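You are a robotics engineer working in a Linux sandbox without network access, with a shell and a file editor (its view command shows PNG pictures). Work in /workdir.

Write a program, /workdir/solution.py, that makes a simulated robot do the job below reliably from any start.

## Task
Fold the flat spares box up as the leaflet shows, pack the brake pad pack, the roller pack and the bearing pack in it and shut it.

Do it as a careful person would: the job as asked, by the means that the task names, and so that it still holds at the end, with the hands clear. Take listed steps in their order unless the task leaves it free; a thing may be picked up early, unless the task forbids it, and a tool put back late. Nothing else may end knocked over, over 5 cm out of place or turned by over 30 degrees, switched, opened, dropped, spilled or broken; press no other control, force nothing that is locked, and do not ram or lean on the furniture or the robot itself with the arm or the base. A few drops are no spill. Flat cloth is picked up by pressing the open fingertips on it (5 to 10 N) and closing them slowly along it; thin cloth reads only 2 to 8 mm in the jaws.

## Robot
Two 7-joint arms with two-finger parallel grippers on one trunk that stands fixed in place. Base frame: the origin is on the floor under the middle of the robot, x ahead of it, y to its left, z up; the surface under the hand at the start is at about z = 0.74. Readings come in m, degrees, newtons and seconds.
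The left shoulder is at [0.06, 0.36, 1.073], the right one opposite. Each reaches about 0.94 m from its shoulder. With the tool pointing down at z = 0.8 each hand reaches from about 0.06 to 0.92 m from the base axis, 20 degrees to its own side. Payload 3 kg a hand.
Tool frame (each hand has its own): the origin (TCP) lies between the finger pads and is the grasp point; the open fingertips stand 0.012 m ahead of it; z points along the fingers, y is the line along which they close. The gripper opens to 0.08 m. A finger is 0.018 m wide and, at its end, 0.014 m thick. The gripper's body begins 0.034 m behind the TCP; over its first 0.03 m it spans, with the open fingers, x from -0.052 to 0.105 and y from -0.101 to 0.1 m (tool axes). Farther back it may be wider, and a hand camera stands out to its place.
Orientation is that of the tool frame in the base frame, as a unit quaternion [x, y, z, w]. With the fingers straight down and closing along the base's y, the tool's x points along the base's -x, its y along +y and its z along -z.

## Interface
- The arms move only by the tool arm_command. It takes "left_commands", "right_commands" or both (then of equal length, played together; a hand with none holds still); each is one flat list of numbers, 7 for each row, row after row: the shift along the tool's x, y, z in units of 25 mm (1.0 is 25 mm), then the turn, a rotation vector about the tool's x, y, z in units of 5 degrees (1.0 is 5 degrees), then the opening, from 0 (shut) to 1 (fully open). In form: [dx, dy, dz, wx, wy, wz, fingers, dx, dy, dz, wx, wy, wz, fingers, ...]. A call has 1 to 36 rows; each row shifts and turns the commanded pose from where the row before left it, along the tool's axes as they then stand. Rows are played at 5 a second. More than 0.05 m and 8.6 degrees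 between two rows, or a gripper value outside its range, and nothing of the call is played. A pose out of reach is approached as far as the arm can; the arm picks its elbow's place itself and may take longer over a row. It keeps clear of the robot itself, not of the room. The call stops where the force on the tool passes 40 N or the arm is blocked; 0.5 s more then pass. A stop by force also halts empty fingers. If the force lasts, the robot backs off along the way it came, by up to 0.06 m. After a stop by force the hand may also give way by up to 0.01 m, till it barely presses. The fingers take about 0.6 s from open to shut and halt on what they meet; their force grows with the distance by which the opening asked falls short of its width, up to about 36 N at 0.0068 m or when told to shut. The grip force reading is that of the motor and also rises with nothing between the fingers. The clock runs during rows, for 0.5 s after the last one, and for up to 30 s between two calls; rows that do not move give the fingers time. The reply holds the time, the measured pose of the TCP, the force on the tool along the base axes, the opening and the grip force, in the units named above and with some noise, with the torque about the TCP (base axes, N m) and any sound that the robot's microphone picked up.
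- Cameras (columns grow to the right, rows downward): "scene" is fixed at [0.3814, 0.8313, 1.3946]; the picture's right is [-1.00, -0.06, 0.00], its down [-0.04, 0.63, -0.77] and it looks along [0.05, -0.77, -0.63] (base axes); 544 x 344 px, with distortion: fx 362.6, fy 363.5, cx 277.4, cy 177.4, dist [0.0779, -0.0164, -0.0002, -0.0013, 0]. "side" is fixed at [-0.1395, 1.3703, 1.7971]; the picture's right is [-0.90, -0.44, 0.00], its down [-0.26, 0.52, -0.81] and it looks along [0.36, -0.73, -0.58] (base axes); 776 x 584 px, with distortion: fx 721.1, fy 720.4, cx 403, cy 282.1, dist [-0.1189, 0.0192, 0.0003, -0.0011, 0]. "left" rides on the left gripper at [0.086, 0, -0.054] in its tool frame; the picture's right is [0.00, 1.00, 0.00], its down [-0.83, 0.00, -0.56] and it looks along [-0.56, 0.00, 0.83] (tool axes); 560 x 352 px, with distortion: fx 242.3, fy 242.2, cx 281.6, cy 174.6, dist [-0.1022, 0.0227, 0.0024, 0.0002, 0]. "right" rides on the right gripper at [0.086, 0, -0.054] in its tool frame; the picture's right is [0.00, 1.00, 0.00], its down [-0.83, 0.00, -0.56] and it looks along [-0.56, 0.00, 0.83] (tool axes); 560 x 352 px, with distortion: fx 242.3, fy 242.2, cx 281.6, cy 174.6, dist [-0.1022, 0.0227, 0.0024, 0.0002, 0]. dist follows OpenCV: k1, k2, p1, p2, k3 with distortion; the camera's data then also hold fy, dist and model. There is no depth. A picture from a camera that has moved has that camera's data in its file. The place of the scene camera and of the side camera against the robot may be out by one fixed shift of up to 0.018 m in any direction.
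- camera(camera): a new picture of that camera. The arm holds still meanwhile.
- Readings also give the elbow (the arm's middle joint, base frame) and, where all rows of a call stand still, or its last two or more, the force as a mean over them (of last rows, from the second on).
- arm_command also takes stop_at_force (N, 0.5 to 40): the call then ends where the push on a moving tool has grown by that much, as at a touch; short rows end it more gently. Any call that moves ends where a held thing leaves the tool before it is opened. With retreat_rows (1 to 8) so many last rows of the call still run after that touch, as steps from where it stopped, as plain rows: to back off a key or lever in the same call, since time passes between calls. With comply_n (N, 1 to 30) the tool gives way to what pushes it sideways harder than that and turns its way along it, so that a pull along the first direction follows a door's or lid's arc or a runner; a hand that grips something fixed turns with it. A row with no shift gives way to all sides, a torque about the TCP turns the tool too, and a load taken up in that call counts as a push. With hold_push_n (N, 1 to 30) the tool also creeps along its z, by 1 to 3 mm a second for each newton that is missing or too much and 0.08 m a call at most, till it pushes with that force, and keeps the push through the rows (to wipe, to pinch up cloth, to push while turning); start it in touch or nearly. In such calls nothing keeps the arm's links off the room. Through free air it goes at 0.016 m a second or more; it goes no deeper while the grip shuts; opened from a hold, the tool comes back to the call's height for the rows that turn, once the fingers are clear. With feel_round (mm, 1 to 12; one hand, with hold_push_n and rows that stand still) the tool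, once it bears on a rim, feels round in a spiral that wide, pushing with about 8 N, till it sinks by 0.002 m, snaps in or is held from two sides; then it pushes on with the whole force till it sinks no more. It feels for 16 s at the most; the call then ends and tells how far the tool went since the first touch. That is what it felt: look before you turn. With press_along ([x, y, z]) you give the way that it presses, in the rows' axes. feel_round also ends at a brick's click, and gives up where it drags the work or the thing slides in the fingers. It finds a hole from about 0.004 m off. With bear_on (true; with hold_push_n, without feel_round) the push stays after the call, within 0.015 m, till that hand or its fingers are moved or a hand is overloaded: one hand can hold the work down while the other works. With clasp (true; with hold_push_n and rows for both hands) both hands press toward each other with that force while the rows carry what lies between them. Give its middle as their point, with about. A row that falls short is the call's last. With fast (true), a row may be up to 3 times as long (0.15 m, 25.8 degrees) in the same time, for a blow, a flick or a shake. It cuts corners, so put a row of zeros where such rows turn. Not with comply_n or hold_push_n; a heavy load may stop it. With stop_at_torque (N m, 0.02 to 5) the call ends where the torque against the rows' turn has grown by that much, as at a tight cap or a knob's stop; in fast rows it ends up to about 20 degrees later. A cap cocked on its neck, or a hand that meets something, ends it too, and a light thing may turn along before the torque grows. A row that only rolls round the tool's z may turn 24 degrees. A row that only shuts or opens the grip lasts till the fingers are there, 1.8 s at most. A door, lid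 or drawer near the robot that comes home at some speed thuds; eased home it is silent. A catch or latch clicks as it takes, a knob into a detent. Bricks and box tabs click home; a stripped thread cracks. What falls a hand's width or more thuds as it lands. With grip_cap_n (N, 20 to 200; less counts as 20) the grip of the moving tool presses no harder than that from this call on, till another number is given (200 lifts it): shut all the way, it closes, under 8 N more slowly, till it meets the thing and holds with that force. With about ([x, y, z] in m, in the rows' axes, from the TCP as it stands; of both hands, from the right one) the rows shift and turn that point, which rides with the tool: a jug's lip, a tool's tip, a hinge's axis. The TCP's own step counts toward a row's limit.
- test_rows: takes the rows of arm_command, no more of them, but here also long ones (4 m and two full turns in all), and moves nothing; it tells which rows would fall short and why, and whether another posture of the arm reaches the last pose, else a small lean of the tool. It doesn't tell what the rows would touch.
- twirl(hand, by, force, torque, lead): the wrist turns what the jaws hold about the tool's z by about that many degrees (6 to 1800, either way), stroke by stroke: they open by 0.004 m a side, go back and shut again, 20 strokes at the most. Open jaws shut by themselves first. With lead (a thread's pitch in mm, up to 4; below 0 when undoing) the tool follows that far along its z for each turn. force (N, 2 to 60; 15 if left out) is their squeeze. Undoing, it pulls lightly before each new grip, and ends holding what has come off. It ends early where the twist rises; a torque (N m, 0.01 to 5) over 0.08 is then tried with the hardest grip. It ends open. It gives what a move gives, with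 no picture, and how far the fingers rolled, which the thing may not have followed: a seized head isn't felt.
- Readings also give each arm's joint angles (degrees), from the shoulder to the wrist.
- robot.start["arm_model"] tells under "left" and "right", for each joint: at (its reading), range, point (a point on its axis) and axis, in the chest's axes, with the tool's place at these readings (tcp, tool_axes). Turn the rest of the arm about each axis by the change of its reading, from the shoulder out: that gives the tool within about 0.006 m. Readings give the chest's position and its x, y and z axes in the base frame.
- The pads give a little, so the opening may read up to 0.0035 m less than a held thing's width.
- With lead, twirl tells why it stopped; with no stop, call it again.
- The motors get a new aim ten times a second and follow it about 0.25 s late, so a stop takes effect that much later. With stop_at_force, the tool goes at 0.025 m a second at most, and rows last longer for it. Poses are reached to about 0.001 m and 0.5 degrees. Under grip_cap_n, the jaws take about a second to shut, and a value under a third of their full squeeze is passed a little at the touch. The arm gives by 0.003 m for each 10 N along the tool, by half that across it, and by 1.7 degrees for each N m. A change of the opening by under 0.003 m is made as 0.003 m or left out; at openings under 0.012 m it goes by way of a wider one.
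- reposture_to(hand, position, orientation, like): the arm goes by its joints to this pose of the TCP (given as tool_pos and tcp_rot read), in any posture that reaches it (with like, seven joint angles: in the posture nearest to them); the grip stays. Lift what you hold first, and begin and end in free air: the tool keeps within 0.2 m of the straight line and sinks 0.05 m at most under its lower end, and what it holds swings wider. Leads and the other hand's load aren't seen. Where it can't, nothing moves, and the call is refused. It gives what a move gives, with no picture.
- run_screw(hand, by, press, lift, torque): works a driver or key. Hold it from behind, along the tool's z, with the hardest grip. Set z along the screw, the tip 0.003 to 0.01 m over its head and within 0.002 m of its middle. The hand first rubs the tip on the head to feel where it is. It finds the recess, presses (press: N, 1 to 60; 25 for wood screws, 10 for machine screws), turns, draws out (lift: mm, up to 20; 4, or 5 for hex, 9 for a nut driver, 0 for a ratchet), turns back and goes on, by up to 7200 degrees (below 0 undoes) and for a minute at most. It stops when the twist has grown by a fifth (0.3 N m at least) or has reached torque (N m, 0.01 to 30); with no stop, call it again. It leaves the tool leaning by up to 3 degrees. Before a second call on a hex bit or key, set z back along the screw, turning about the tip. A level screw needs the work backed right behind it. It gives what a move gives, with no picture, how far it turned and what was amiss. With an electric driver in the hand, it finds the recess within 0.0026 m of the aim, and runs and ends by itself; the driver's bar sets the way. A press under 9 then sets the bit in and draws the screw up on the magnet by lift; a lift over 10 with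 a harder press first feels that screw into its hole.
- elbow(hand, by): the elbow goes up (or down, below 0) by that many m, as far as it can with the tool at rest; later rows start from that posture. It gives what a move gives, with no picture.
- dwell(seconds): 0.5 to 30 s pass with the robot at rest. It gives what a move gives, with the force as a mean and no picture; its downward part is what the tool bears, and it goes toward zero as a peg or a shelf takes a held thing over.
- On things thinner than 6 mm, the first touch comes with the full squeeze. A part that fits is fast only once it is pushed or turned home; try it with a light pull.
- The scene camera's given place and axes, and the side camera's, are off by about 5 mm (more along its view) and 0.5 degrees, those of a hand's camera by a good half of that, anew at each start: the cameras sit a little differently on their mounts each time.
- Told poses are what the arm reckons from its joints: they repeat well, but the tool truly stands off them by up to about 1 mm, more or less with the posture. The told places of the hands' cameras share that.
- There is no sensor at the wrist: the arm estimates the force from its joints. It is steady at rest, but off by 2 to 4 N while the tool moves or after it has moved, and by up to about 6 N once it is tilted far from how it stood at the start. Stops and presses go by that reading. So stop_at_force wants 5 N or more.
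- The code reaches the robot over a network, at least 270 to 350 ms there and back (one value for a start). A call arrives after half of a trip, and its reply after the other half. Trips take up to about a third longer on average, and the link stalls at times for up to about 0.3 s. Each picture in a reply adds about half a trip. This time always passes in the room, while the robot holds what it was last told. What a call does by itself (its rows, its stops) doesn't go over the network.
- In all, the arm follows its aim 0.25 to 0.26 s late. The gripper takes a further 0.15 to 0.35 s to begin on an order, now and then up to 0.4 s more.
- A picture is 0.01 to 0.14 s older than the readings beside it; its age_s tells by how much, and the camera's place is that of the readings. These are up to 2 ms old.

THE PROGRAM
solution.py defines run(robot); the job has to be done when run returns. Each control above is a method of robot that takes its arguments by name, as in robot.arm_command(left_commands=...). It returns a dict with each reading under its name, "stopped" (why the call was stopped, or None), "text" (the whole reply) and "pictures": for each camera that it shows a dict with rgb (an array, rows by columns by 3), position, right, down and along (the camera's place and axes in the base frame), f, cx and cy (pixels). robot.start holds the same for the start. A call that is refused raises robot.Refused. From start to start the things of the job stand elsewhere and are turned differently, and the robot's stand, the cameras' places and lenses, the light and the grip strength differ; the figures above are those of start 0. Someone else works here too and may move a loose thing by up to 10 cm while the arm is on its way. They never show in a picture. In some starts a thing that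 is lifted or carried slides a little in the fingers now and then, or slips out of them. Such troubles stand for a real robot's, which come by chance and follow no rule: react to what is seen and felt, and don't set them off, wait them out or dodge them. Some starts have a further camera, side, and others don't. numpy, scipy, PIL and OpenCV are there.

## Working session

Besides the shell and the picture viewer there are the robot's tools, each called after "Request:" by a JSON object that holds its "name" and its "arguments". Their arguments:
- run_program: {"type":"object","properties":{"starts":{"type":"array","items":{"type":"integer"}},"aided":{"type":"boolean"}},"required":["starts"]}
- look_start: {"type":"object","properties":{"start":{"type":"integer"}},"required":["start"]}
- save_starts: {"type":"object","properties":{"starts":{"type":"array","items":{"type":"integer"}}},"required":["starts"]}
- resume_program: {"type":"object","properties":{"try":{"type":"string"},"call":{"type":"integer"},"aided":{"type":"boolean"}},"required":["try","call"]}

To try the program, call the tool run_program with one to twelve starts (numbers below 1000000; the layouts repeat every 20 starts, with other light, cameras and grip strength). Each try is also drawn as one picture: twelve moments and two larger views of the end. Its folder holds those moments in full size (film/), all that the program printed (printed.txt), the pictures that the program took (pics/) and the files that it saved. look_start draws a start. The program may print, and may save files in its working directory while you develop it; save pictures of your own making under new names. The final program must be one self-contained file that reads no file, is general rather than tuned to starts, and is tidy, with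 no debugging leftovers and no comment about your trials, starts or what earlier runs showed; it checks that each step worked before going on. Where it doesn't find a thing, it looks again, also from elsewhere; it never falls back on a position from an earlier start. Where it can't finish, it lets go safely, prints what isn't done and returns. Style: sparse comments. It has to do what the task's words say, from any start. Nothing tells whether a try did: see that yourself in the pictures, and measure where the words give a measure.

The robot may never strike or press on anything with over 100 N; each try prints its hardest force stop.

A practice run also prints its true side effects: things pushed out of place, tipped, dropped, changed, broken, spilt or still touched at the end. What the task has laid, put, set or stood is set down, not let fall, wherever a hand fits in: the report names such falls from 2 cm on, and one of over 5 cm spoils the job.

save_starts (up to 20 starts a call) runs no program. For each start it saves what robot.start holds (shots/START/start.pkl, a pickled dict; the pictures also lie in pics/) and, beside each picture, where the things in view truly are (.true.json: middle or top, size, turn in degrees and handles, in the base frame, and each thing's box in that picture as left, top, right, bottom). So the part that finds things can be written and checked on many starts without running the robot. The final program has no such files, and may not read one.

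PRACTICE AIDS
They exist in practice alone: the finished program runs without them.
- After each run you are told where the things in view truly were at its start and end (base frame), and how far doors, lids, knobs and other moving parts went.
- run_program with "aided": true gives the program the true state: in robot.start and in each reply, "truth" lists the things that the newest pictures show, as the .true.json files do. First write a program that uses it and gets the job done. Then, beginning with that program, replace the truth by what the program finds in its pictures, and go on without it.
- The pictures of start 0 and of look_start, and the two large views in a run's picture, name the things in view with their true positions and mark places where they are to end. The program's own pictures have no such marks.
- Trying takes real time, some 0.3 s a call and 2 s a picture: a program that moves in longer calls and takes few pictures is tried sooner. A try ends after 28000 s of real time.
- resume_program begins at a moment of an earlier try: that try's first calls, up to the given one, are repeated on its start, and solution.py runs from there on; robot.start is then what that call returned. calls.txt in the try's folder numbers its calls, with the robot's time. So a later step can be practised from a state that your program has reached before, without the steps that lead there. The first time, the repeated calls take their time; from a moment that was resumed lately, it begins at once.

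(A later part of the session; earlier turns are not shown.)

```bash
cd /workdir && cat src/d_fold.py
```

```text
# ---------------------------------------------------------------- folding

def bear_down(job, hand, force, idle, steps=3):
    for _ in range(steps):
        missing = force - (job.force(hand)[2] - idle)
        if missing < 2.5:
            break
        job.go(hand, way(job.aim(hand)[0] - Z * min(3.5, missing / 3.8)), STILL, step=2)


def press(job, hand, x, y, az, lean, gap=60, force=24, height=CARD):
    """Holds the card down with the fingertips; the arm's own give makes the force."""
    z = height + 9 * abs(sin(lean))
    job.go(hand, way([x, y, z + 70], att(az, lean), gap), way([x, y, z + 10]))
    idle = job.force(hand)[2]
    job.go(hand, *[way([x, y, z + dz]) for dz in (6, 3, 1.5, 0, -1.2, *np.linspace(-2, -force / 6, 2))], STILL)
    bear_down(job, hand, force, idle)
    job.pressing.add(hand)
    log('  press', hand, job.lag(hand), job.force(hand), idle) #dbg
    if job.lag(hand)[2] < 1.5:
        raise Trouble('there is no card under the fingers')


def slide_blank(job):
    """Both hands press on the flat blank, far apart, and take it along."""
    job.set_frame(*job.box.place())
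    job.rise(130)
    job.ready(left=way([30, 190, 130], att(90, -12), 80), right=way([0, -115, 130], att(-90, 12), 80))
    job.look()
    if not job.is_at(job.bench.flat):
        press(job, 'left', 30, 190, 90, -12, gap=80, force=12)
        press(job, 'right', 0, -115, -90, 12, gap=80, force=12)
        moves = [(job.axes.T @ ([x, y, TABLE] - job.origin), job.axes.T @ rot(Z, yaw)) for x, y, yaw in job.bench.route(job.box)]
        job.move(**{h: [way(shift + turn @ job.aim(h)[0], turn @ job.aim(h)[1]) for shift, turn in moves] for h in HANDS})
        job.box = job.box.copy(job.bench.route(job.box)[-1])
    job.rise(190)
    job.calibrate(job.look())
    return job.is_at(job.bench.flat, 25)


def toe(p, az, lean):
    """Shut fingers with their camera toward az and the lower edge of their other side at p."""
    R = att(az, lean)
    return way(p + 9 * R[:, 0], R, 0)


def lift_edge(job, hand, hinge, az, length, tops, push, extra):
    """Pushes against the cut edge of a flat panel and lifts it by friction, so that its crease leaves it ajar.

    Gives the table's level as the hand felt it."""
    out = pol(az)

    def at(r, z):
        return toe(hinge + out * r + Z * z, az, -6)

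    def arc(angle, r):
        return at(r * cos(angle), level + 1 + r * sin(angle))

    def felt():
        p, R = job.tip(hand)
        p = p - 9 * R[:, 0] - hinge
        return p @ out, p[2]

    job.go(hand, *[at(length - 14, z) for z in (90, 17, 10, 6)])
    job.go(hand, at(length - 14, 0.5), STILL, step=1.4)
    level = felt()[1] - CARD
    job.go(hand, at(length - 14, 9), at(length + 14, 9), step=12)
    for top in tops:
        z = level + 3
        for r, height in ((13, 2.2), (10, 1), (7, 0.8), (4, 0.8)):
            job.go(hand, at(length + r, z), step=2)
            z += np.clip(level + height - felt()[1], -1.3, 1)
        idle, r = job.force(hand) @ out, length - 2.5
        while True:
            job.go(hand, at(r, z), STILL, step=1.5)
            pushed, give = job.force(hand) @ out - idle, felt()[0] - r
            if give > 7 or (give > 2.6 and pushed > push - 1):
                break
            if r < length - 15:
                raise Trouble('the edge of the card is not felt where it was seen')
            r -= np.clip((push + 1 - pushed) / 3, 1, 2.5)
        hinge = hinge + out * (felt()[0] - length)
        log('  lift', hand, 'lev %.1f z %.1f edge %.1f give %.1f push %.1f' % (level, felt()[1], r + give - length, give, pushed)) #dbg
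        job.go(hand, *[arc(a, length - give - extra * min(1, a / 16)) for a in np.arange(0, top + 1, 150 / length)[1:]])
        log('  top r %.1f' % (np.hypot(felt()[0], felt()[1] - level) - length), job.force(hand)) #dbg
        job.go(hand, *[STILL] * 6, *[arc(a, length - 3) for a in np.linspace(top, 5, 8)], arc(5, length + 2),
               at(length + 14, 7), step=9)
    job.go(hand, at(length + 14, 95))
    return level


def bend(job, hand, hinge, az, length, top, hold, swing):
    """Gets under a panel that stands ajar and pushes it over to top, from where it springs back part of the way."""
    out = pol(az)

    def at(angle, back=0):
        lean = np.interp(angle, [30, 100], [-8, 6])
        normal = out * sin(angle) - Z * cos(angle)
        edge = hinge + Z * CARD / 2 + length * (out * cos(angle) + Z * sin(angle)) + normal * CARD / 2
        along = max(angle, 92.5 - lean)
        p = (edge - 11 * (out * cos(along) + Z * sin(along)) - out * np.interp(angle, [9, 19, 50, 70], [0, 3, 2, 0])
             + normal * (back - np.interp(angle, [50, 70], [0, 1.6])))
        p[2] = max(p[2], hinge[2] + 2)
        return toe(p, az + swing * np.clip((angle - 20) / 40, 0, 1), lean)

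    job.go(hand, *[toe(hinge + out * (length + 14) + Z * z, az, -6) for z in (95, 20, 7)])
    job.go(hand, *[at(a) for a in np.linspace(9, top, int(top / 5))], step=8)
    log('  bend', job.lag(hand), job.force(hand)); show(job, 'top') #dbg
    job.wait(hold)
    job.go(hand, *[at(a, 4) for a in np.linspace(top, 70, 6)], way(at(70, 8)[0] + 60 * Z), step=20)


# The folding hand; a point of the crease and the way to the free edge; the panel's length; how far it is bent over and
# how far it has to stay; where the other hand presses (x, y, azimuth, lean, gap).
Fold = namedtuple('Fold', 'hand hinge az length top enough holder swing hold tops push extra', defaults=(0, 8, (39,), 9, 4))
FOLDS = {
    'far side': Fold('left', (91.5, 15), 0, 53.5, 159, 82, (-45, -10, -170, 17, 60)),
    'near side': Fold('right', (-91.5, -15), 180, 53.5, 159, 82, (38, 10, 0, 15, 60), 15),
    'front wall': Fold('right', (0, -86.5), -90, 112, 90, 30, (0, 165, 90, 10, 76), 0, 4, (17, 45), 7.5, 2),
    'near wing': Fold('right', (-87.5, 235), 180, 45.5, 150, 84, (50, 245, 10, 20, 60), 15),
    'far wing': Fold('left', (87.5, 255), 0, 45.5, 150, 84, (-35, 240, -170, 15, 60)),
    'flap': Fold('left', (0, 303.5), 90, 45, 110, 52, (0, 165, -90, 5, 60)),
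}


def above(x, y, az, lean, gap):
    return way([x, y, 125], att(az, lean), gap)


def fold_panel(job, name):
    fold = FOLDS[name]
    hand, hinge = fold.hand, np.array([*fold.hinge, 0.0])
    loose = {name: (-2, min(fold.top, 110)), **{ear: (-50, 10) for ear in NAMES if 'ear' in ear.split() and PANELS[ear][0] == name}}
    job.rise(100)
    job.ready(**{hand: toe(hinge + pol(fold.az) * fold.length + 120 * Z, fold.az, -6), OTHER[hand]: above(*fold.holder)})
    job.look(loose)
    if job.box[name] >= fold.enough:
        return True
    press(job, OTHER[hand], *fold.holder)
    top = fold.top + 6 * (job.box[name] > fold.top / 3)
    if job.box[name] < 7:
        hinge[2] = lift_edge(job, hand, hinge, fold.az, fold.length, fold.tops, fold.push, fold.extra)
        job.look({name: (-2, 40)}, hands=[hand])
        if job.box[name] < 7:
            return False
    bend(job, hand, hinge, fold.az, fold.length, top, fold.hold, fold.swing)
    job.rise(125, [OTHER[hand]])
    job.look(loose)
    return job.box[name] >= fold.enough


def fold_ear(job, hand, sx, sy, start, top):
    """Swings an ear in with one finger and pinches it toward its side wall with the other behind that."""
    R, z = att(90 * sy), 38
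    wall = 91.5 + 46.6 / np.tan(np.radians(min(93, job.box['far side' if sx > 0 else 'near side'])))

    def at(angle, gap=48, back=0):
        r = 42 if angle < 90 else np.interp(angle, [90, 120], [25, 45])
        inward = r * sin(angle) - (CARD / 2 + back) * cos(angle) - (17 if angle < 90 else 0)
        outward = r * cos(angle) + (CARD / 2 + back) * sin(angle)
        gap = np.interp(angle, [0, 60], [0, gap])
        tilt = rot(Y, -sx * np.interp(angle, [-20, 40], [10, 0]))
        return way([sx * (wall - inward + gap / 2), sy * (92.8 + outward), z], tilt @ R, gap)

    first, last = at(start, back=11), at(85, back=4)
    pinch = at(top, CARD / 2 + 45 * sin(top) - CARD / 2 * cos(top))
    astride = way([sx * (wall - 17), pinch[0][1], z], R, 48)
    job.go(hand, way(first[0] + 50 * Z, *first[1:]), first)
    job.go(hand, *[at(a) for a in np.linspace(start, 120, int((120 - start) / 10) + 1)[1:]], astride, pinch, STILL, STILL, step=9)
    job.wait(6)
    show(job, 'pinched') #dbg
    job.go(hand, astride, STILL, STILL, at(120), at(100, back=3), last, way(last[0] + 60 * Z), step=12)


def fold_ears(job, end):
    hand, sy, top, enough, holder = (('left', 1, 157, 86, (0, -178, -90, 10, 76)) if end == 'back'
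                                     else ('right', -1, 138, 66, (0, 165, 90, 10, 76)))
    ears = {f'{side} {end} ear': sx for side, sx in (('near', -1), ('far', 1))[::sy]}
    loose, viewpoint = {ear: (-50, 125) for ear in ears}, way([0, 150 * sy, 130], att(90 * sy), 48)
    job.rise(100)
    job.ready(**{hand: viewpoint, OTHER[hand]: above(*holder)})
    job.look(loose)
    undone = [ear for ear in ears if job.box[ear] < enough]
    if undone:
        press(job, OTHER[hand], *holder)
        for ear in undone:
            fold_ear(job, hand, ears[ear], sy, min(job.box[ear] - 4, 60), top + 4 * (job.box[ear] > 50))
        job.rise(125, [OTHER[hand]])
        job.go(hand, viewpoint)
        job.look(loose)
    return all(job.box[ear] >= enough for ear in ears)


def roll_over(job):
    """Stands the front wall up and rolls its top and the inner wall over the ears, till the fingers pinch them."""
    R, outside = att(-180), -87.4

    def at(y, z, gap):
        """The pad of the finger nearer the lid at y."""
        return way([0, y - gap / 2, z], R, gap)

    def stand(angle, back=0):
        return at(-103.7 - 112 * cos(angle) - 1.4 * sin(angle) - back, 112 * sin(angle) - 1.4 * cos(angle) - 8.6, 60)

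    def ray(angle):
        return np.array([sin(angle), cos(angle)])

    def over(angle, gap=None):
        # The finger slides toward the crease, which keeps the wall top high enough for the tabs to clear the base.
        r = np.interp(angle, [50, 80, 90, 105, 150, 180], [43, 52, 44, 47, 45, 38])
        y, z = [-86.5, 54.7] + 6.7 * ray(min(0.7 * angle, 70)) + r * ray(angle) + 1.4 * ray(angle - 90)
        return at(y - (13.5 if angle < 90 else 0), z, gap or y - outside)

    if job.box['wall top'] + job.box['inner wall'] > 65:
        # Already curled: the outer finger stands the wall up, while the inner one passes over the inner wall.
        def astride(y, z, gap):
            return way([0, y + gap / 2 * cos(14), z + gap / 2 * sin(14)], rot(X, 14) @ R, gap)

        before = -86.5 - 57 * cos(job.box['front wall']) - 16
        job.go('right', astride(before, 110, 80), astride(before, 34, 80))
        job.settle()
        job.go('right', astride(-100, 38, 80), astride(-87, 42, 80), astride(-87, 42, 48), STILL, STILL, step=6)
        show(job, 'astride') #dbg
        job.go('right', over(112), step=3, turn=3)
    else:
        start = min(job.box['front wall'] + 2, 70)
        first = stand(start, 12)
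        job.go('right', way(first[0] + 40 * Z, R, 60), first, STILL)
        job.settle()
        job.go('right', *[stand(a) for a in np.linspace(start, 88, 8)], *[over(a, 60) for a in (22, 35, 50, 65, 80, 90)], step=8)
        job.go('right', over(100, 60), over(108, 60), over(108), STILL, step=5)
    show(job, 'over') #dbg
    for _ in range(4):
        if not job.go('right', *[over(a) for a in range(112, 161, 4)], STILL, step=5, options=dict(stop_at_force=22)):
            break
        # The inner wall wedges on the ears unless the front wall stands right against them.
        log('  wedged', job.tip('right')[0], job.force('right'), job.gap('right')) #dbg
        outside += 1
        job.go('right', over(130), over(115), over(105), STILL, STILL, step=4)
    else:
        raise Trouble('the inner wall is wedged on the ears')
    job.go('right', over(166), STILL, STILL, over(172), STILL, STILL, step=2)
    for _ in range(3):
        job.go('right', way([0, -83.4, 19.5], R, 0), *[STILL] * 4, step=0.7, options=dict(grip_cap_n=200))
        show(job, 'pinched'); log(job.lag('right'), job.force('right'), job.gap('right'), job.heard) #dbg
        if 7 < job.gap('right') < 10.5:
            return
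        job.go('right', way(gap=20), STILL, STILL, way([0, -77.5, 13]), way([0, -80.3, 15], gap=14), STILL, step=2)
    raise Trouble('the inner wall does not come up to the ears')


def press_tabs(job):
    """The palm pushes the inner wall down, while the tilted inner finger keeps its tabs over their slots."""
    (_, middle, _), thick, idle = job.tip('right')[0], job.gap('right'), job.force('right')[2]
    R, job.heard = rot(X, -8) @ att(-180), ''
    job.go('right', way([0, middle, 19], gap=13), *[STILL] * 4)
    for nudge in (1.2, 2.2, 0.4, 3, 1.2):
        y = middle + thick / 2 - job.gap('right') / 2 - nudge
        job.go('right', way([0, y, 14], R), way([0, y, 4]), STILL, step=1.4, turn=4)
        bear_down(job, 'right', 32, idle, 5)
        log('  tabs %.1f' % nudge, job.tip('right')[0], job.force('right'), job.gap('right'), job.reply['right_grip_force'], job.heard); show(job, '') #dbg
        if 'click' in job.heard:
            job.wait(3)
            break
        job.go('right', way([0, y, 14]), step=4)
    job.go('right', way([0, y, 14]), way([0, middle, 18], att(-180), 24), STILL, way(gap=46), STILL, STILL, step=3)
    job.go('right', way([0, middle, 100]))


LOCKED = {'wall top': 88, 'inner wall': 91, 'front wall': 90}
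UNLOCKED = {'wall top': 30, 'front wall': (20, 75), 'inner wall': (-35, 95)}


def lock_front(job):
    def locked():
        job.rise(125)
        job.go('right', way([0, -150, 130], att(-90)))
        job.look(LOCKED, UNLOCKED, {'wall top': 0, 'inner wall': 0, 'front wall': (20, 75)})
        return job.box['front wall'] > 82

    if locked():
        return True
    job.ready(left=above(*FOLDS['front wall'].holder))
    press(job, 'left', *FOLDS['front wall'].holder)
    roll_over(job)
    press_tabs(job)
    return locked()


# ---------------------------------------------------------------- the tray and the lid

def on_front_wall(hand, tilt=0, z=25, lift=0, gap=None):
    """The hand astride the front wall while the tray is tipped up about its back crease."""
    hinge, R = np.array([0, 86.5, CARD / 2]), rot(X, -tilt)
    return way(hinge + R @ ([0, -83.2, z] - hinge) + lift * Z, R @ att(0 if hand == 'left' else -180), gap)


def take_tray(job, hand):
    tilt = job.box['base']
    job.go(hand, on_front_wall(hand, tilt, 100, gap=40), on_front_wall(hand, tilt), way(gap=0), STILL, STILL,
           options=dict(grip_cap_n=200))
    log('  tray grip', job.gap(hand), job.lag(hand)) #dbg
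    if not 6 < job.gap(hand) < 14:
        raise Trouble('the front wall is not in the fingers')
    return tilt


def tip_tray(job, hand, start, end):
    job.go(hand, *[on_front_wall(hand, a, lift=1) for a in np.linspace(start, end, int(abs(end - start) / 4) + 2)])


def slide_tray(job, hand, tilt, place):
    job.box = job.box.copy(place)
    job.set_frame(*place)
    job.go(hand, on_front_wall(hand, tilt, lift=1), on_front_wall(hand, tilt), step=12, turn=3)


def leave_tray(job, hand, tilt):
    job.go(hand, way(gap=36), STILL, STILL, on_front_wall(hand, tilt, 100))


def raise_back_wall(job):
    """Tips the tray up till the back wall is square to it, and leaves the box lying on its lid."""
    job.rise(130)
    job.go('right', way([-40, -260, 200], att(-120)))
    job.posture('left', [0, -83.2, 200], att(0), 57)
    job.look(STANDING, LAID)
    tip_tray(job, 'left', take_tray(job, 'left'), 88)
    show(job, '88') #dbg
    job.wait(3)
    tip_tray(job, 'left', 88, 40)
    slide_tray(job, 'left', 40, job.bench.laid)
    leave_tray(job, 'left', 40)
    job.posture('left', [60, 260, 200], att(10), 60)
    job.posture('right', [-150, 220, 200], att(-170), 30)
    job.look(LAID, STANDING)
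    return job.box['base'] > 25 and job.is_at(job.bench.laid, 30)


def stand_tray(job):
    job.rise(200)
    job.move(left=[way([40, 350, 220], att(90))], right=[way([0, -60, 220], att(-120))])
    job.look(LAID, STANDING)
    tilt = take_tray(job, 'right')
    slide_tray(job, 'right', tilt, job.bench.standing)
    tip_tray(job, 'right', tilt, 0)
    leave_tray(job, 'right', 0)
    job.go('right', way([0, -120, 160], att(-90)))
    job.look(STANDING, LAID)
    return job.box['base'] < 4 and job.is_at(job.bench.standing, 30)


def on_lid(angle, back=0, r=None):
    """Shut fingers on the outside of the lid, r from its crease; angle is the lid's against the table."""
    r, lean = r or np.interp(angle, [70, 105], [150, 125]), np.interp(angle, [110, 150], [45, 30])
    wall = min(89, angle - np.interp(angle, [34, 60], [0, 10]))
    crease = np.array([0, 86.5 + 53 * cos(wall), CARD / 2 + 53 * sin(wall)])
    normal = np.array([0, sin(angle), -cos(angle)])
    p = crease + r * np.array([0, cos(angle), sin(angle)]) + normal * (CARD / 2 + 9 * abs(sin(angle + lean)) + back)
    return way(p, att(90, lean), 0)


def swing_lid(start, end):
    return [on_lid(a) for a in np.linspace(start, end, int(abs(end - start) / 4) + 2)]


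def on_flap(lid, flap, back=0):
    """Shut fingers on the outside of the flap; lid and flap are their angles against the table."""
    crease = np.array([0, 86.5 + 164 * cos(lid), 54.5 + 164 * sin(lid)])
    r = min(33, (crease[2] - 69) / -sin(flap))
    normal = np.array([0, sin(flap), -cos(flap)])
    return toe(crease + r * np.array([0, cos(flap), sin(flap)]) + normal * (CARD / 2 + back), -90, 30)


SHUT = {'back wall': 89, 'lid': (80, 96), 'flap': 90}
AJAR = [{'lid': angle, 'back wall': (15, 92), 'flap': (40, 100)} for angle in range(0, 72, 12)]
LOWERED = [{'back wall': 89, 'lid': (55, 80), 'flap': angle} for angle in range(52, 96, 6)]
BEFORE_BOX = way([0, -170, 210], att(-90, 12), 80)


def lid_angle(job):
    return job.box['back wall'] + job.box['lid']


def is_shut(job):
    job.move(left=[way([20, 330, 300], att(90, 10), 80)], right=[BEFORE_BOX])
    views, tray = job.look(SHUT, *AJAR), footprint(job.box.outlines()[:1])
    return lid_angle(job) > 175 and not any(
        tray[cells(spot)] for view in views for name in PACKS for spot, _ in sightings(view, name, 20))


def lower_lid(job):
    """Gets behind the lid and pushes it over till its flap hangs above the front wall."""
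    into_lid = np.linalg.inv(job.box.frames()[NAMES.index('lid')]) @ rigid(rot(Z, job.box.state[3]), job.box.state[:3])
    start = next((a for a in range(156, 20, -2) if (into_lid @ [*on_lid(a)[0], 1])[2] < -14), 20)
    p, R, _ = on_lid(start, r=190) if start < 60 else on_lid(start, 20)
    job.ready(left=way([0, p[1], 300], R, 0))
    if start < 112:
        press(job, 'right', 0, -83.4, -90, 8, height=55.5)
        job.wait(4)
    job.go('left', way(p + 50 * Z), way(p), step=25)
    job.go('left', *swing_lid(start, max(start, 112)), step=10)
    job.rise(75, ['right'])
    job.go('right', BEFORE_BOX)
    job.go('left', *swing_lid(max(start, 112), 156), step=10)
    job.look(*LOWERED, *AJAR, hands=['right'])
    if lid_angle(job) < 140:
        raise Trouble('the lid has slipped off the fingers')


def shut_lid(job):
    job.set_frame(*job.box.place())
    job.rise(130, ['right'])
    if is_shut(job):
        return True
    lower_lid(job)
    flap = lid_angle(job) + job.box['flap']
    job.go('left', on_lid(156))
    job.go('right', way([0, -150, 130], att(-90, 30), 0), on_flap(156, flap, 25), on_flap(156, flap, 5),
           *[on_flap(156, a) for a in np.linspace(flap, 266, 10)])
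    angles = np.linspace(156, 169, 6)
    job.move(left=[on_lid(a) for a in angles], right=[on_flap(a, min(272, a + 110)) for a in angles])
    job.go('right', on_flap(169, 272, 15), BEFORE_BOX)
    job.go('left', *swing_lid(169, 180.5), step=3)
    show(job, '182'); log(job.lag('left'), job.force('left')) #dbg
    job.wait(8)
    job.go('left', *swing_lid(180, 165), way([0, 150, 200], att(90), 80))
    job.wait(5)
    return is_shut(job)


# ---------------------------------------------------------------- the job

def work(job):
    job.insist('find the box and the packs', survey)
    for name in PACKS:
        job.insist(f'move the {name} out of the way', clear_away, name)
    job.insist('slide the blank within reach of both hands', slide_blank)

    job.posture('left', [150, 40, 200], att(0), 55)
    job.posture('right', [-60, -60, 200], att(-170, 10), 38)
    for name in ('far side', 'near side'):
        job.insist(f'fold up the {name} wall', fold_panel, name)
    job.go('right', way([-60, -150, 130], att(-130)))
    for end in ('back', 'front'):
        job.insist(f'fold in the {end} ears', fold_ears, end)
    job.insist('fold up the front wall', fold_panel, 'front wall')
    job.insist('lock the inner wall', lock_front)
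    job.insist('fold up the back wall', raise_back_wall)
    for name in ('near wing', 'far wing'):
        job.insist(f'fold up the {name}', fold_panel, name)
    job.move(left=[way([60, 330, 130], att(45))], right=[way([0, 165, 130], att(-90))])
    job.posture('left', [0, 335, 130], att(90), 58)
    job.insist('fold up the flap', fold_panel, 'flap')
    job.insist('stand the tray on its base', stand_tray)

    for name in PACKS:
        job.insist(f'pack the {name}', pack_in, name)
    job.insist('shut the lid', shut_lid)


def run(robot):
    job = Job(robot)
    try:
        work(job)
        print('The box is folded, packed and shut.')
    except (Unfinished, Trouble) as what:
        print(f'Stopped; not done: {what}, and the steps after it.')
    if job.load:
        try:
            put_aside(job)
        except Trouble as trouble:
            print(f'The pack in the hand could not be set down properly: {trouble}')
    job.back_off()
```

```bash
cd /workdir && cat src/c_steps.py; cat src/dbg.py; cat dev/truth.py
```

```text
# ---------------------------------------------------------------- looking and trying again

OVERHEAD = att(180, -30)
ELBOW = {'left': 60, 'right': 38}
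LAID = {'back wall': 0, 'base': (4, 60)}
STANDING = {'base': 0, 'back wall': (0, 60)}


class Job(Rig):
    """The robot, and what it knows of the table, the box and the packs."""

    def __init__(self, robot):
        super().__init__(robot)
        self.mounts, self.table, self.box, self.packs = Mounts(), None, None, {}
        self.bench, self.load = None, None

    def views(self, hands=HANDS, pictures=None):
        tools = {h: (rigid(self.tcp(h)[1], self.tcp(h)[0] - TABLE * Z), self.gap(h)) for h in HANDS}
        return [View((pictures or self.robot.camera(camera=h)['pictures'])[h], h, tools, self.mounts[h]) for h in hands]

    def look(self, *guesses, hands=HANDS):
        """Finds the box anew and works in its frame; each guess names the folds that may have changed."""
        views = self.views(hands)
        self.settle()

        def best(reach, *boxes):
            return max((fit(box, views, self.mounts, guess, reach) for box in boxes if box for guess in guesses or [{}]),
                       key=lambda found: 2 * found.matched - found.in_sight)

        box = best(10, self.box)
        if not box.sure():
            log('UNSURE', box.state, box.matched, box.in_sight, box.doubt[:4]) #dbg
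            box = best(26, self.box, find_box(views, box, 30))
        if not box.sure():
            log('LOST', box.state, box.matched, box.in_sight, box.doubt[:4]) #dbg
            raise Trouble('the box is not seen where it should be')
        self.box = box
        self.set_frame(*box.place())
        return views

    def calibrate(self, views):
        """The flat blank shows how the hands' cameras sit on their mounts."""
        self.mounts = self.box.refine(views, self.mounts, np.r_[10, 10, 0.3, 3, np.full(len(NAMES), 0.3)])
        self.set_frame(*self.box.place())

    def is_at(self, place, within=15):
        return np.linalg.norm((self.box.place() - place) * [1, 1, 3]) < within

    def rise(self, z, hands=HANDS):
        low = {h: self.tip(h)[0] for h in hands if self.aim(h)[0][2] < z - 1}
        self.pressing -= set(low)
        if low:
            self.move(**{h: [way(p + 12 * Z), way([*p[:2], z])] for h, p in low.items()})

    def ready(self, **poses):
        """Brings the hands to these poses in free air and swings the elbows out, away from awkward postures."""
        self.move(**{hand: [pose] for hand, pose in poses.items()})
        for hand in poses:
            for _ in range(5):
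                joints = self.reply[hand + '_joint angles']
                now = swivel(hand, joints)
                if abs(ELBOW[hand] - now) < 14:
                    break
                if not self.posture(hand, *self.aim(hand), np.clip(ELBOW[hand], now - 22, now + 22), [joints]):
                    break

    def back_off(self):
        """Lets go of the box and lifts both hands."""
        for hand in sorted(HANDS, key=lambda h: h in self.pressing):
            try:
                if 4 < self.gap(hand) < 45 and not (self.load and hand == 'right'):
                    self.go(hand, way(gap=max(46, self.gap(hand) + 15)), *[STILL] * 4)
                self.rise(170, [hand])
            except Trouble as trouble:
                print(f'The {hand} hand does not come free: {trouble}')

    def insist(self, what, step, *args, tries=6):
        """Repeats a step till it finds its work done."""
        for _ in range(tries):
            try:
                if step(self, *args):
                    return
                print(f'Not done yet: {what}.')
            except Trouble as trouble:
                print(f'Not done yet: {what} ({trouble}).')
            self.back_off()
        raise Unfinished(what)


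def survey(job):
    """Finds the blank, the table and the packs."""
    views = job.views(pictures=job.robot.start['pictures'])
    job.set_frame()
    for x, y in ((480, 0), (400, 100), (540, -100)):
        job.ready(left=way([x, y + 250, 290], OVERHEAD, 80), right=way([x, y - 220, 290], OVERHEAD, 80))
        views += job.views()
        job.box = find_box(views, Box(450, 150, 0), 60)
        if job.box:
            break
    else:
        return False
    job.set_frame(*job.box.place())
    job.ready(left=way([20, 150, 220], att(90)), right=way([0, -150, 220], att(-90)))
    views += job.look()
    job.calibrate(views)
    job.table = Table(views, job.box)
    job.bench = Bench(job.table)
    for name in PACKS:
        job.packs[name] = find_pack(name, views, job.table.top) or search_pack(job, name)
    return True


class Bench:
    """Where the box is worked on: flat, laid on its lid, and standing; between the table's edge and the leaflet."""

    def __init__(self, table):
        def flat(x):
            return np.array([x, np.interp(x, [400, 450], [25, 50]), np.interp(x, [400, 450, 530], [8, 15, 22])])

        def cramped(x):
            camera = flat(x) * [1, 1, 0] + rot(Z, flat(x)[2]) @ [209, 15, 0]
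            return (max(0, table.near + 160 - x) ** 2 + 1.2 * max(0, 18 - table.from_leaflet[cells(camera)]) ** 2
                    + 0.01 * (x - 450) ** 2)

        self.table, self.flat = table, flat(min(range(396, 560, 2), key=cramped))
        self.laid = np.array([max(self.flat[0], 412) + 221.5 * sin(25), 185 - 221.5 * cos(25), 25])
        self.standing = np.array([max(480, table.near + 170), 10, 8])

    def route(self, box):
        """The places by which the flat blank gets to its own without touching the leaflet."""
        way_there, places = self.flat - box.place(), []
        for share in np.linspace(0, 1, int((np.hypot(*way_there[:2]) + 3.5 * abs(way_there[2])) / 8) + 2):
            place = box.place() + share * way_there
            spare = self.table.from_leaflet[cells(np.vstack(box.copy(place).outlines()))].min()
            places.append(place - X * np.clip(12 - spare, 0, 4 * len(places)))
        return places

    def apart(self, box):
        """How far each place on the table is from where the box and the fingers have to go."""
        passing = [outline for place in self.route(box) for outline in box.copy(place).outlines()]
        working = Box(*self.flat).outlines() + [Box(*place).outlines()[0] for place in (self.laid, self.standing)]
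        return np.minimum(distance(footprint(passing)) - 12, distance(footprint(working)) - 40)


# ---------------------------------------------------------------- moving packs

GRIP, CARRY = 11, 78
Load = namedtuple('Load', 'pack width az lean')


def reach_over(job, p, R, gap=None):
    """Moves the right hand across the table, round the leaflet's end."""
    here, p = job.aim('right')[0], np.array(p, float)
    beyond = max(here, p, key=lambda q: q[0])
    via = [way([560, beyond[1], max(here[2], p[2])], R, gap)] * bool(min(here[0], p[0]) < 560 < beyond[0])
    job.go('right', *via, way(p, R, gap), step=30)
    if p[2] > 100:
        job.ready(right=STILL)


def see_pack(job, name):
    views, tray = job.views(['right']), footprint(job.box.outlines()[:1])
    return (find_pack(name, views, job.table.top & ~tray, 0, job.box.bodies())
            or find_pack(name, views, tray, CARD, job.box.bodies()))


def search_pack(job, name):
    job.set_frame()
    job.rise(130, ['right'])
    for p, R in (([470, -200, 290], OVERHEAD), ([480, -60, 250], att(-90)), ([420, -330, 290], OVERHEAD),
                 ([560, -250, 290], att(180)), ([400, -250, 250], att(-20))):
        reach_over(job, p, R)
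        pack = see_pack(job, name)
        if pack:
            return pack
    raise Trouble(f'the {name} is nowhere in sight')


def grip_for(job, pack):
    """Azimuth, lean and width of the grip that keeps clearest of the other things and is within the arm's reach."""
    things = distance(footprint([p.corners() for p in job.packs.values() if p.name != pack.name] + job.box.outlines()[:1]))
    options = []
    for quarter in range(4):
        az, width = wrap(pack.yaw + 90 * quarter + 90) - 90, pack.size[1 - quarter % 2]
        for lean in (0, -12, 12, -20, 20):
            R = att(az, lean)
            fingers = pack.at + block((-9, 9), (-width / 2 - 22, width / 2 + 22), (0,)) @ R.T
            hand = pack.at + np.vstack([block((-31, 31), (-102, 102), (-47,)), block((-52, 110), (-20, 20), (-52,))]) @ R.T
            wrist = np.linalg.norm((pack.at - 219 * R[:, 2] - SHOULDER['right'])[:2])
            spare = np.array([2 * things[cells(fingers)].min() - 16, wrist - 298, 100 - abs(az + 100), 55 - width,
                              (job.table.from_leaflet[cells(hand)] + 0.5 * hand[:, 2]).min() - 20])
            options.append((np.minimum(spare, 0).sum() - 0.5 * abs(lean) - 0.01 * abs(az + 110), az, lean, width))
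    return max(options)[1:]


def take_pack(job, name):
    """Comes down on the pack in stages, looking each time, since it may have been moved."""
    job.set_frame()
    job.rise(CARRY, ['right'])
    stages = [130, 55]
    for _ in range(7):
        pack = job.packs[name]
        az, lean, width = grip_for(job, pack)
        reach_over(job, [*pack.at[:2], stages[0]], att(az, lean), min(80, width + 22))
        seen = job.packs[name] = see_pack(job, name) or search_pack(job, name)
        log('  pack', name, seen.at, seen.yaw, seen.size, '%.2f' % seen.score, az, lean) #dbg
        if np.linalg.norm(seen.at - pack.at) > 12 or job.aim('right')[0][2] > 140:
            job.rise(130, ['right'])
            stages = [130, 55]
        elif len(stages) == 1:
            break
        else:
            stages.pop(0)
    else:
        raise Trouble(f'the {name} does not keep its place')
    az, (x, y, z) = az + wrap(seen.yaw - az, 90), seen.at - seen.size * Z / 2
    job.go('right', way([x, y, z + seen.size[2] + 10], att(az, lean)))
    if job.go('right', way([x, y, z + GRIP]), step=5, options=dict(stop_at_force=14)):
        raise Trouble(f'a finger met something beside the {name}')
    job.go('right', way(gap=0), STILL, options=dict(grip_cap_n=30))
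    job.load = Load(seen, width, az, lean)
    check_load(job)
    job.go('right', way([x, y, z + 25]), way([x, y, CARRY]), step=15)
    check_load(job)


def check_load(job):
    pack, width, *_ = job.load
    log('  load', job.gap('right'), job.force('right')) #dbg
    if not width - 6 < job.gap('right') < width + 3:
        job.load = None
        job.go('right', way(gap=min(80, width + 22)), STILL, STILL)
        job.rise(130, ['right'])
        job.packs[pack.name] = see_pack(job, pack.name) or search_pack(job, pack.name)
        raise Trouble(f'the {pack.name} is not in the fingers')


def put_pack(job, x, y, az, floor=0):
    """Sets the held pack down at this place of the table and finds it there."""
    pack, width, _, lean = job.load
    job.set_frame()
    job.rise(CARRY, ['right'])
    reach_over(job, [x, y, CARRY], att(az, lean))
    check_load(job)
    gently = dict(stop_at_force=14)
    if not job.go('right', way([x, y, floor + GRIP + 9]), step=5, options=gently):
        job.go('right', way([x, y, floor + GRIP - 0.7]), STILL, step=1.5, options=gently)
    log('  put', job.tip('right')[0], job.force('right')) #dbg
    if job.tip('right')[0][2] > floor + GRIP + 30:
        raise Trouble(f'the {pack.name} came down on a wall')
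    job.load = None
    job.go('right', way(gap=width + 7), STILL, STILL, way([x, y, 130]))
    job.packs[pack.name] = Pack(pack.name, [x, y, floor + pack.size[2] / 2], az, pack.size)
    job.packs[pack.name] = see_pack(job, pack.name) or search_pack(job, pack.name)


def put_aside(job):
    pack, table = job.load.pack, job.table
    others = distance(footprint([p.corners() for p in job.packs.values() if p.name != pack.name]))
    reach = np.linalg.norm((GRID - SHOULDER['right'])[..., :2], axis=2)
    spare = np.min([job.bench.apart(job.box) - 48, others - 62, table.from_edge - 45, table.from_leaflet - 110,
                    reach - 335, (reach - 335) / 5, 680 - reach, -100 - GRID[..., 1], np.full(reach.shape, 15)], axis=0)
    score = spare - 0.04 * np.linalg.norm(GRID - pack.at, axis=2)
    put_pack(job, *GRID[np.unravel_index(score.argmax(), score.shape)][:2], np.clip(job.load.az, -160, -90))


def in_the_way(job, name):
    return job.bench.apart(job.box)[cells(job.packs[name].corners())].min() < 0


def clear_away(job, name):
    if in_the_way(job, name) and not job.load:
        job.set_frame()
        job.move(left=[way([420, 300, 260], att(90))], right=[STILL])
        take_pack(job, name)
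    if job.load:
        put_aside(job)
    return not in_the_way(job, name)


# Where each pack goes in the tray, and the hand's azimuth.
SLOTS = {'brake pad pack': (27, -24, -90), 'roller pack': (-41, -16, -180), 'bearing pack': (0, 48, -90)}


def is_packed(job, name):
    corners = (job.packs[name].corners() - job.box.state[:3]) @ rot(Z, job.box.state[3])
    return (np.abs(corners - [0, 3, 0]).max(0) < [94, 86, 54]).all()


def pack_in(job, name):
    if job.load:
        put_aside(job)
    if is_packed(job, name):
        return True
    take_pack(job, name)
    if job.load.lean:
        put_aside(job)
        take_pack(job, name)
    (x, y, yaw), (u, v, az) = job.box.place(), SLOTS[name]
    put_pack(job, *(np.array([x, y, 0]) + rot(Z, yaw) @ [u, v, 0])[:2], yaw + az, CARD)
    return is_packed(job, name)


np.set_printoptions(precision=1,suppress=True,linewidth=200)
import pickle,sys,types
_m=sys.modules['sol']=types.ModuleType('sol')
for _c in (Mounts,Box,Table,Bench,Pack,Load): _c.__module__='sol'; setattr(_m,_c.__name__,_c)
_out=open('trace.txt','w')
def log(*a,**k): _print(*a,file=_out,**k); _out.flush()
_print=print
def print(*a): _print(*a); log('>>',*a)
class Logged:
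    def __init__(s,robot):
        s._r=robot; s.start=robot.start; s.Refused=robot.Refused; s._f=open('log.pkl','wb'); s.T={}; s.now={}; s.n=0; s._put('start',{},robot.start)
    def _put(s,n,kw,out):
        pickle.dump((n,kw,out),s._f); s._f.flush()
        new={t['name'].replace('flat spares box ',''):t for t in out.get('truth',[])}; s.T.update(new)
        if n!='camera': s.now={}
        s.now.update(new)
    def __getattr__(s,n):
        def call(**kw):
            out=getattr(s._r,n)(**kw); s.n+=1; s._put(n,kw,out); return out
        return call
_ab=lambda n:''.join(w[0] for w in n.split()) if n!='lid' else n
def show(g,tag):
    T=g.robot.T; b=T.get('flat spares box')
    if not b: return
    log('  ##',tag,g.axes.T@(np.array(b['centre'])*1000-g.origin),b['yaw'],b['tilt'],' '.join(f"{_ab(TN.get(n,n))}={t['now']:.0f}" for n,t in sorted(T.items()) if 'now' in t and abs(t['now'])>0.5))
_look=Job.look
def _dlook(g,*a,**k):
    r=_look(g,*a,**k); B=g.box; s=f"LOOK c{g.robot.n} t{g.reply['t']:.0f} {B.place()} {B.matched:.0f}/{B.in_sight:.0f}"
    loose={n for q in a for n in q}
    if 'flat spares box' in g.robot.T:
        T=true_box(g.robot.T,g.robot.now); d=B.state-T.state
        s+=f" err {d[[0,1,3]]} "+' '.join('%s %.0f%+.0f'%(_ab(n),T[n],d[4+i]) for i,n in enumerate(NAMES) if n in loose or abs(d[4+i])>4)
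    else: s+=' '+' '.join('%s %.0f'%(_ab(n),B[n]) for n in NAMES if n in loose)
    log(s); return r
Job.look=_dlook
_insist=Job.insist
def _dinsist(g,what,*a,**k):
    log(f"== {what} c{g.robot.n} t{g.reply['t']:.0f}",*[f"{swivel(h,g.reply[h+'_joint angles']):.0f}" for h in HANDS])
    pickle.dump({k:v for k,v in g.__dict__.items() if k not in('robot','reply')},open(f'job_{g.robot.n}.pkl','wb'))
    return _insist(g,what,*a,**k)
Job.insist=_dinsist
_run=run
def run(robot): _run(Logged(robot))
TN={'right side':'far side','left side':'near side','right back ear':'far back ear','left back ear':'near back ear','right front ear':'far front ear','left front ear':'near front ear','right lid wing':'far wing','left lid wing':'near wing','lid flap':'flap'}
TPIV={'far side':(91.5,0),'near side':(-91.5,0),'front wall':(0,-86.5),'wall top':(0,-139.8),'inner wall':(0,-146.5),'back wall':(0,86.5),'lid':(0,139.5),'flap':(0,303.5),'far wing':(87.5,221.5),'near wing':(-87.5,221.5),
      'far back ear':(118.5,83.5),'near back ear':(-118.5,83.5),'far front ear':(118.5,-83.5),'near front ear':(-118.5,-83.5)}
def true_box(T,now):
    """precise state from the rounded truth: T all known, now = fresh entries"""
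    from scipy.optimize import least_squares
    b=T['flat spares box']; B=Box(b['centre'][0]*1000,b['centre'][1]*1000,b['yaw'])
    for n,t in T.items():
        if 'now' in t: B[TN.get(n,n)]=t['now']
    bw=B['back wall']; obs=[(NAMES.index(TN.get(n,n)),np.array([*TPIV[TN.get(n,n)],1.4,1]),np.array(t['pivot'])*1000-TABLE*Z) for n,t in now.items() if 'pivot' in t]
    if 'flat spares box' in now: obs.append((0,np.array([0,0,1.4,1]),np.array(b['centre'])*1000-TABLE*Z))
    def res(p):
        B.state[[0,1,3]]=p[:3]; B['base']=p[3]; B['back wall']=bw-p[3]; F=B.frames()
        return np.r_[np.concatenate([(F[i]@q)[:3]-o for i,q,o in obs]+[[]]),p[2]-b['yaw'],p[3]-b['tilt'],(p[:2]-p0[:2])*1e-3]
    p0=np.r_[B.place(),b['tilt']]; r=least_squares(res,p0); B.res=res(r.x)
    return B
```

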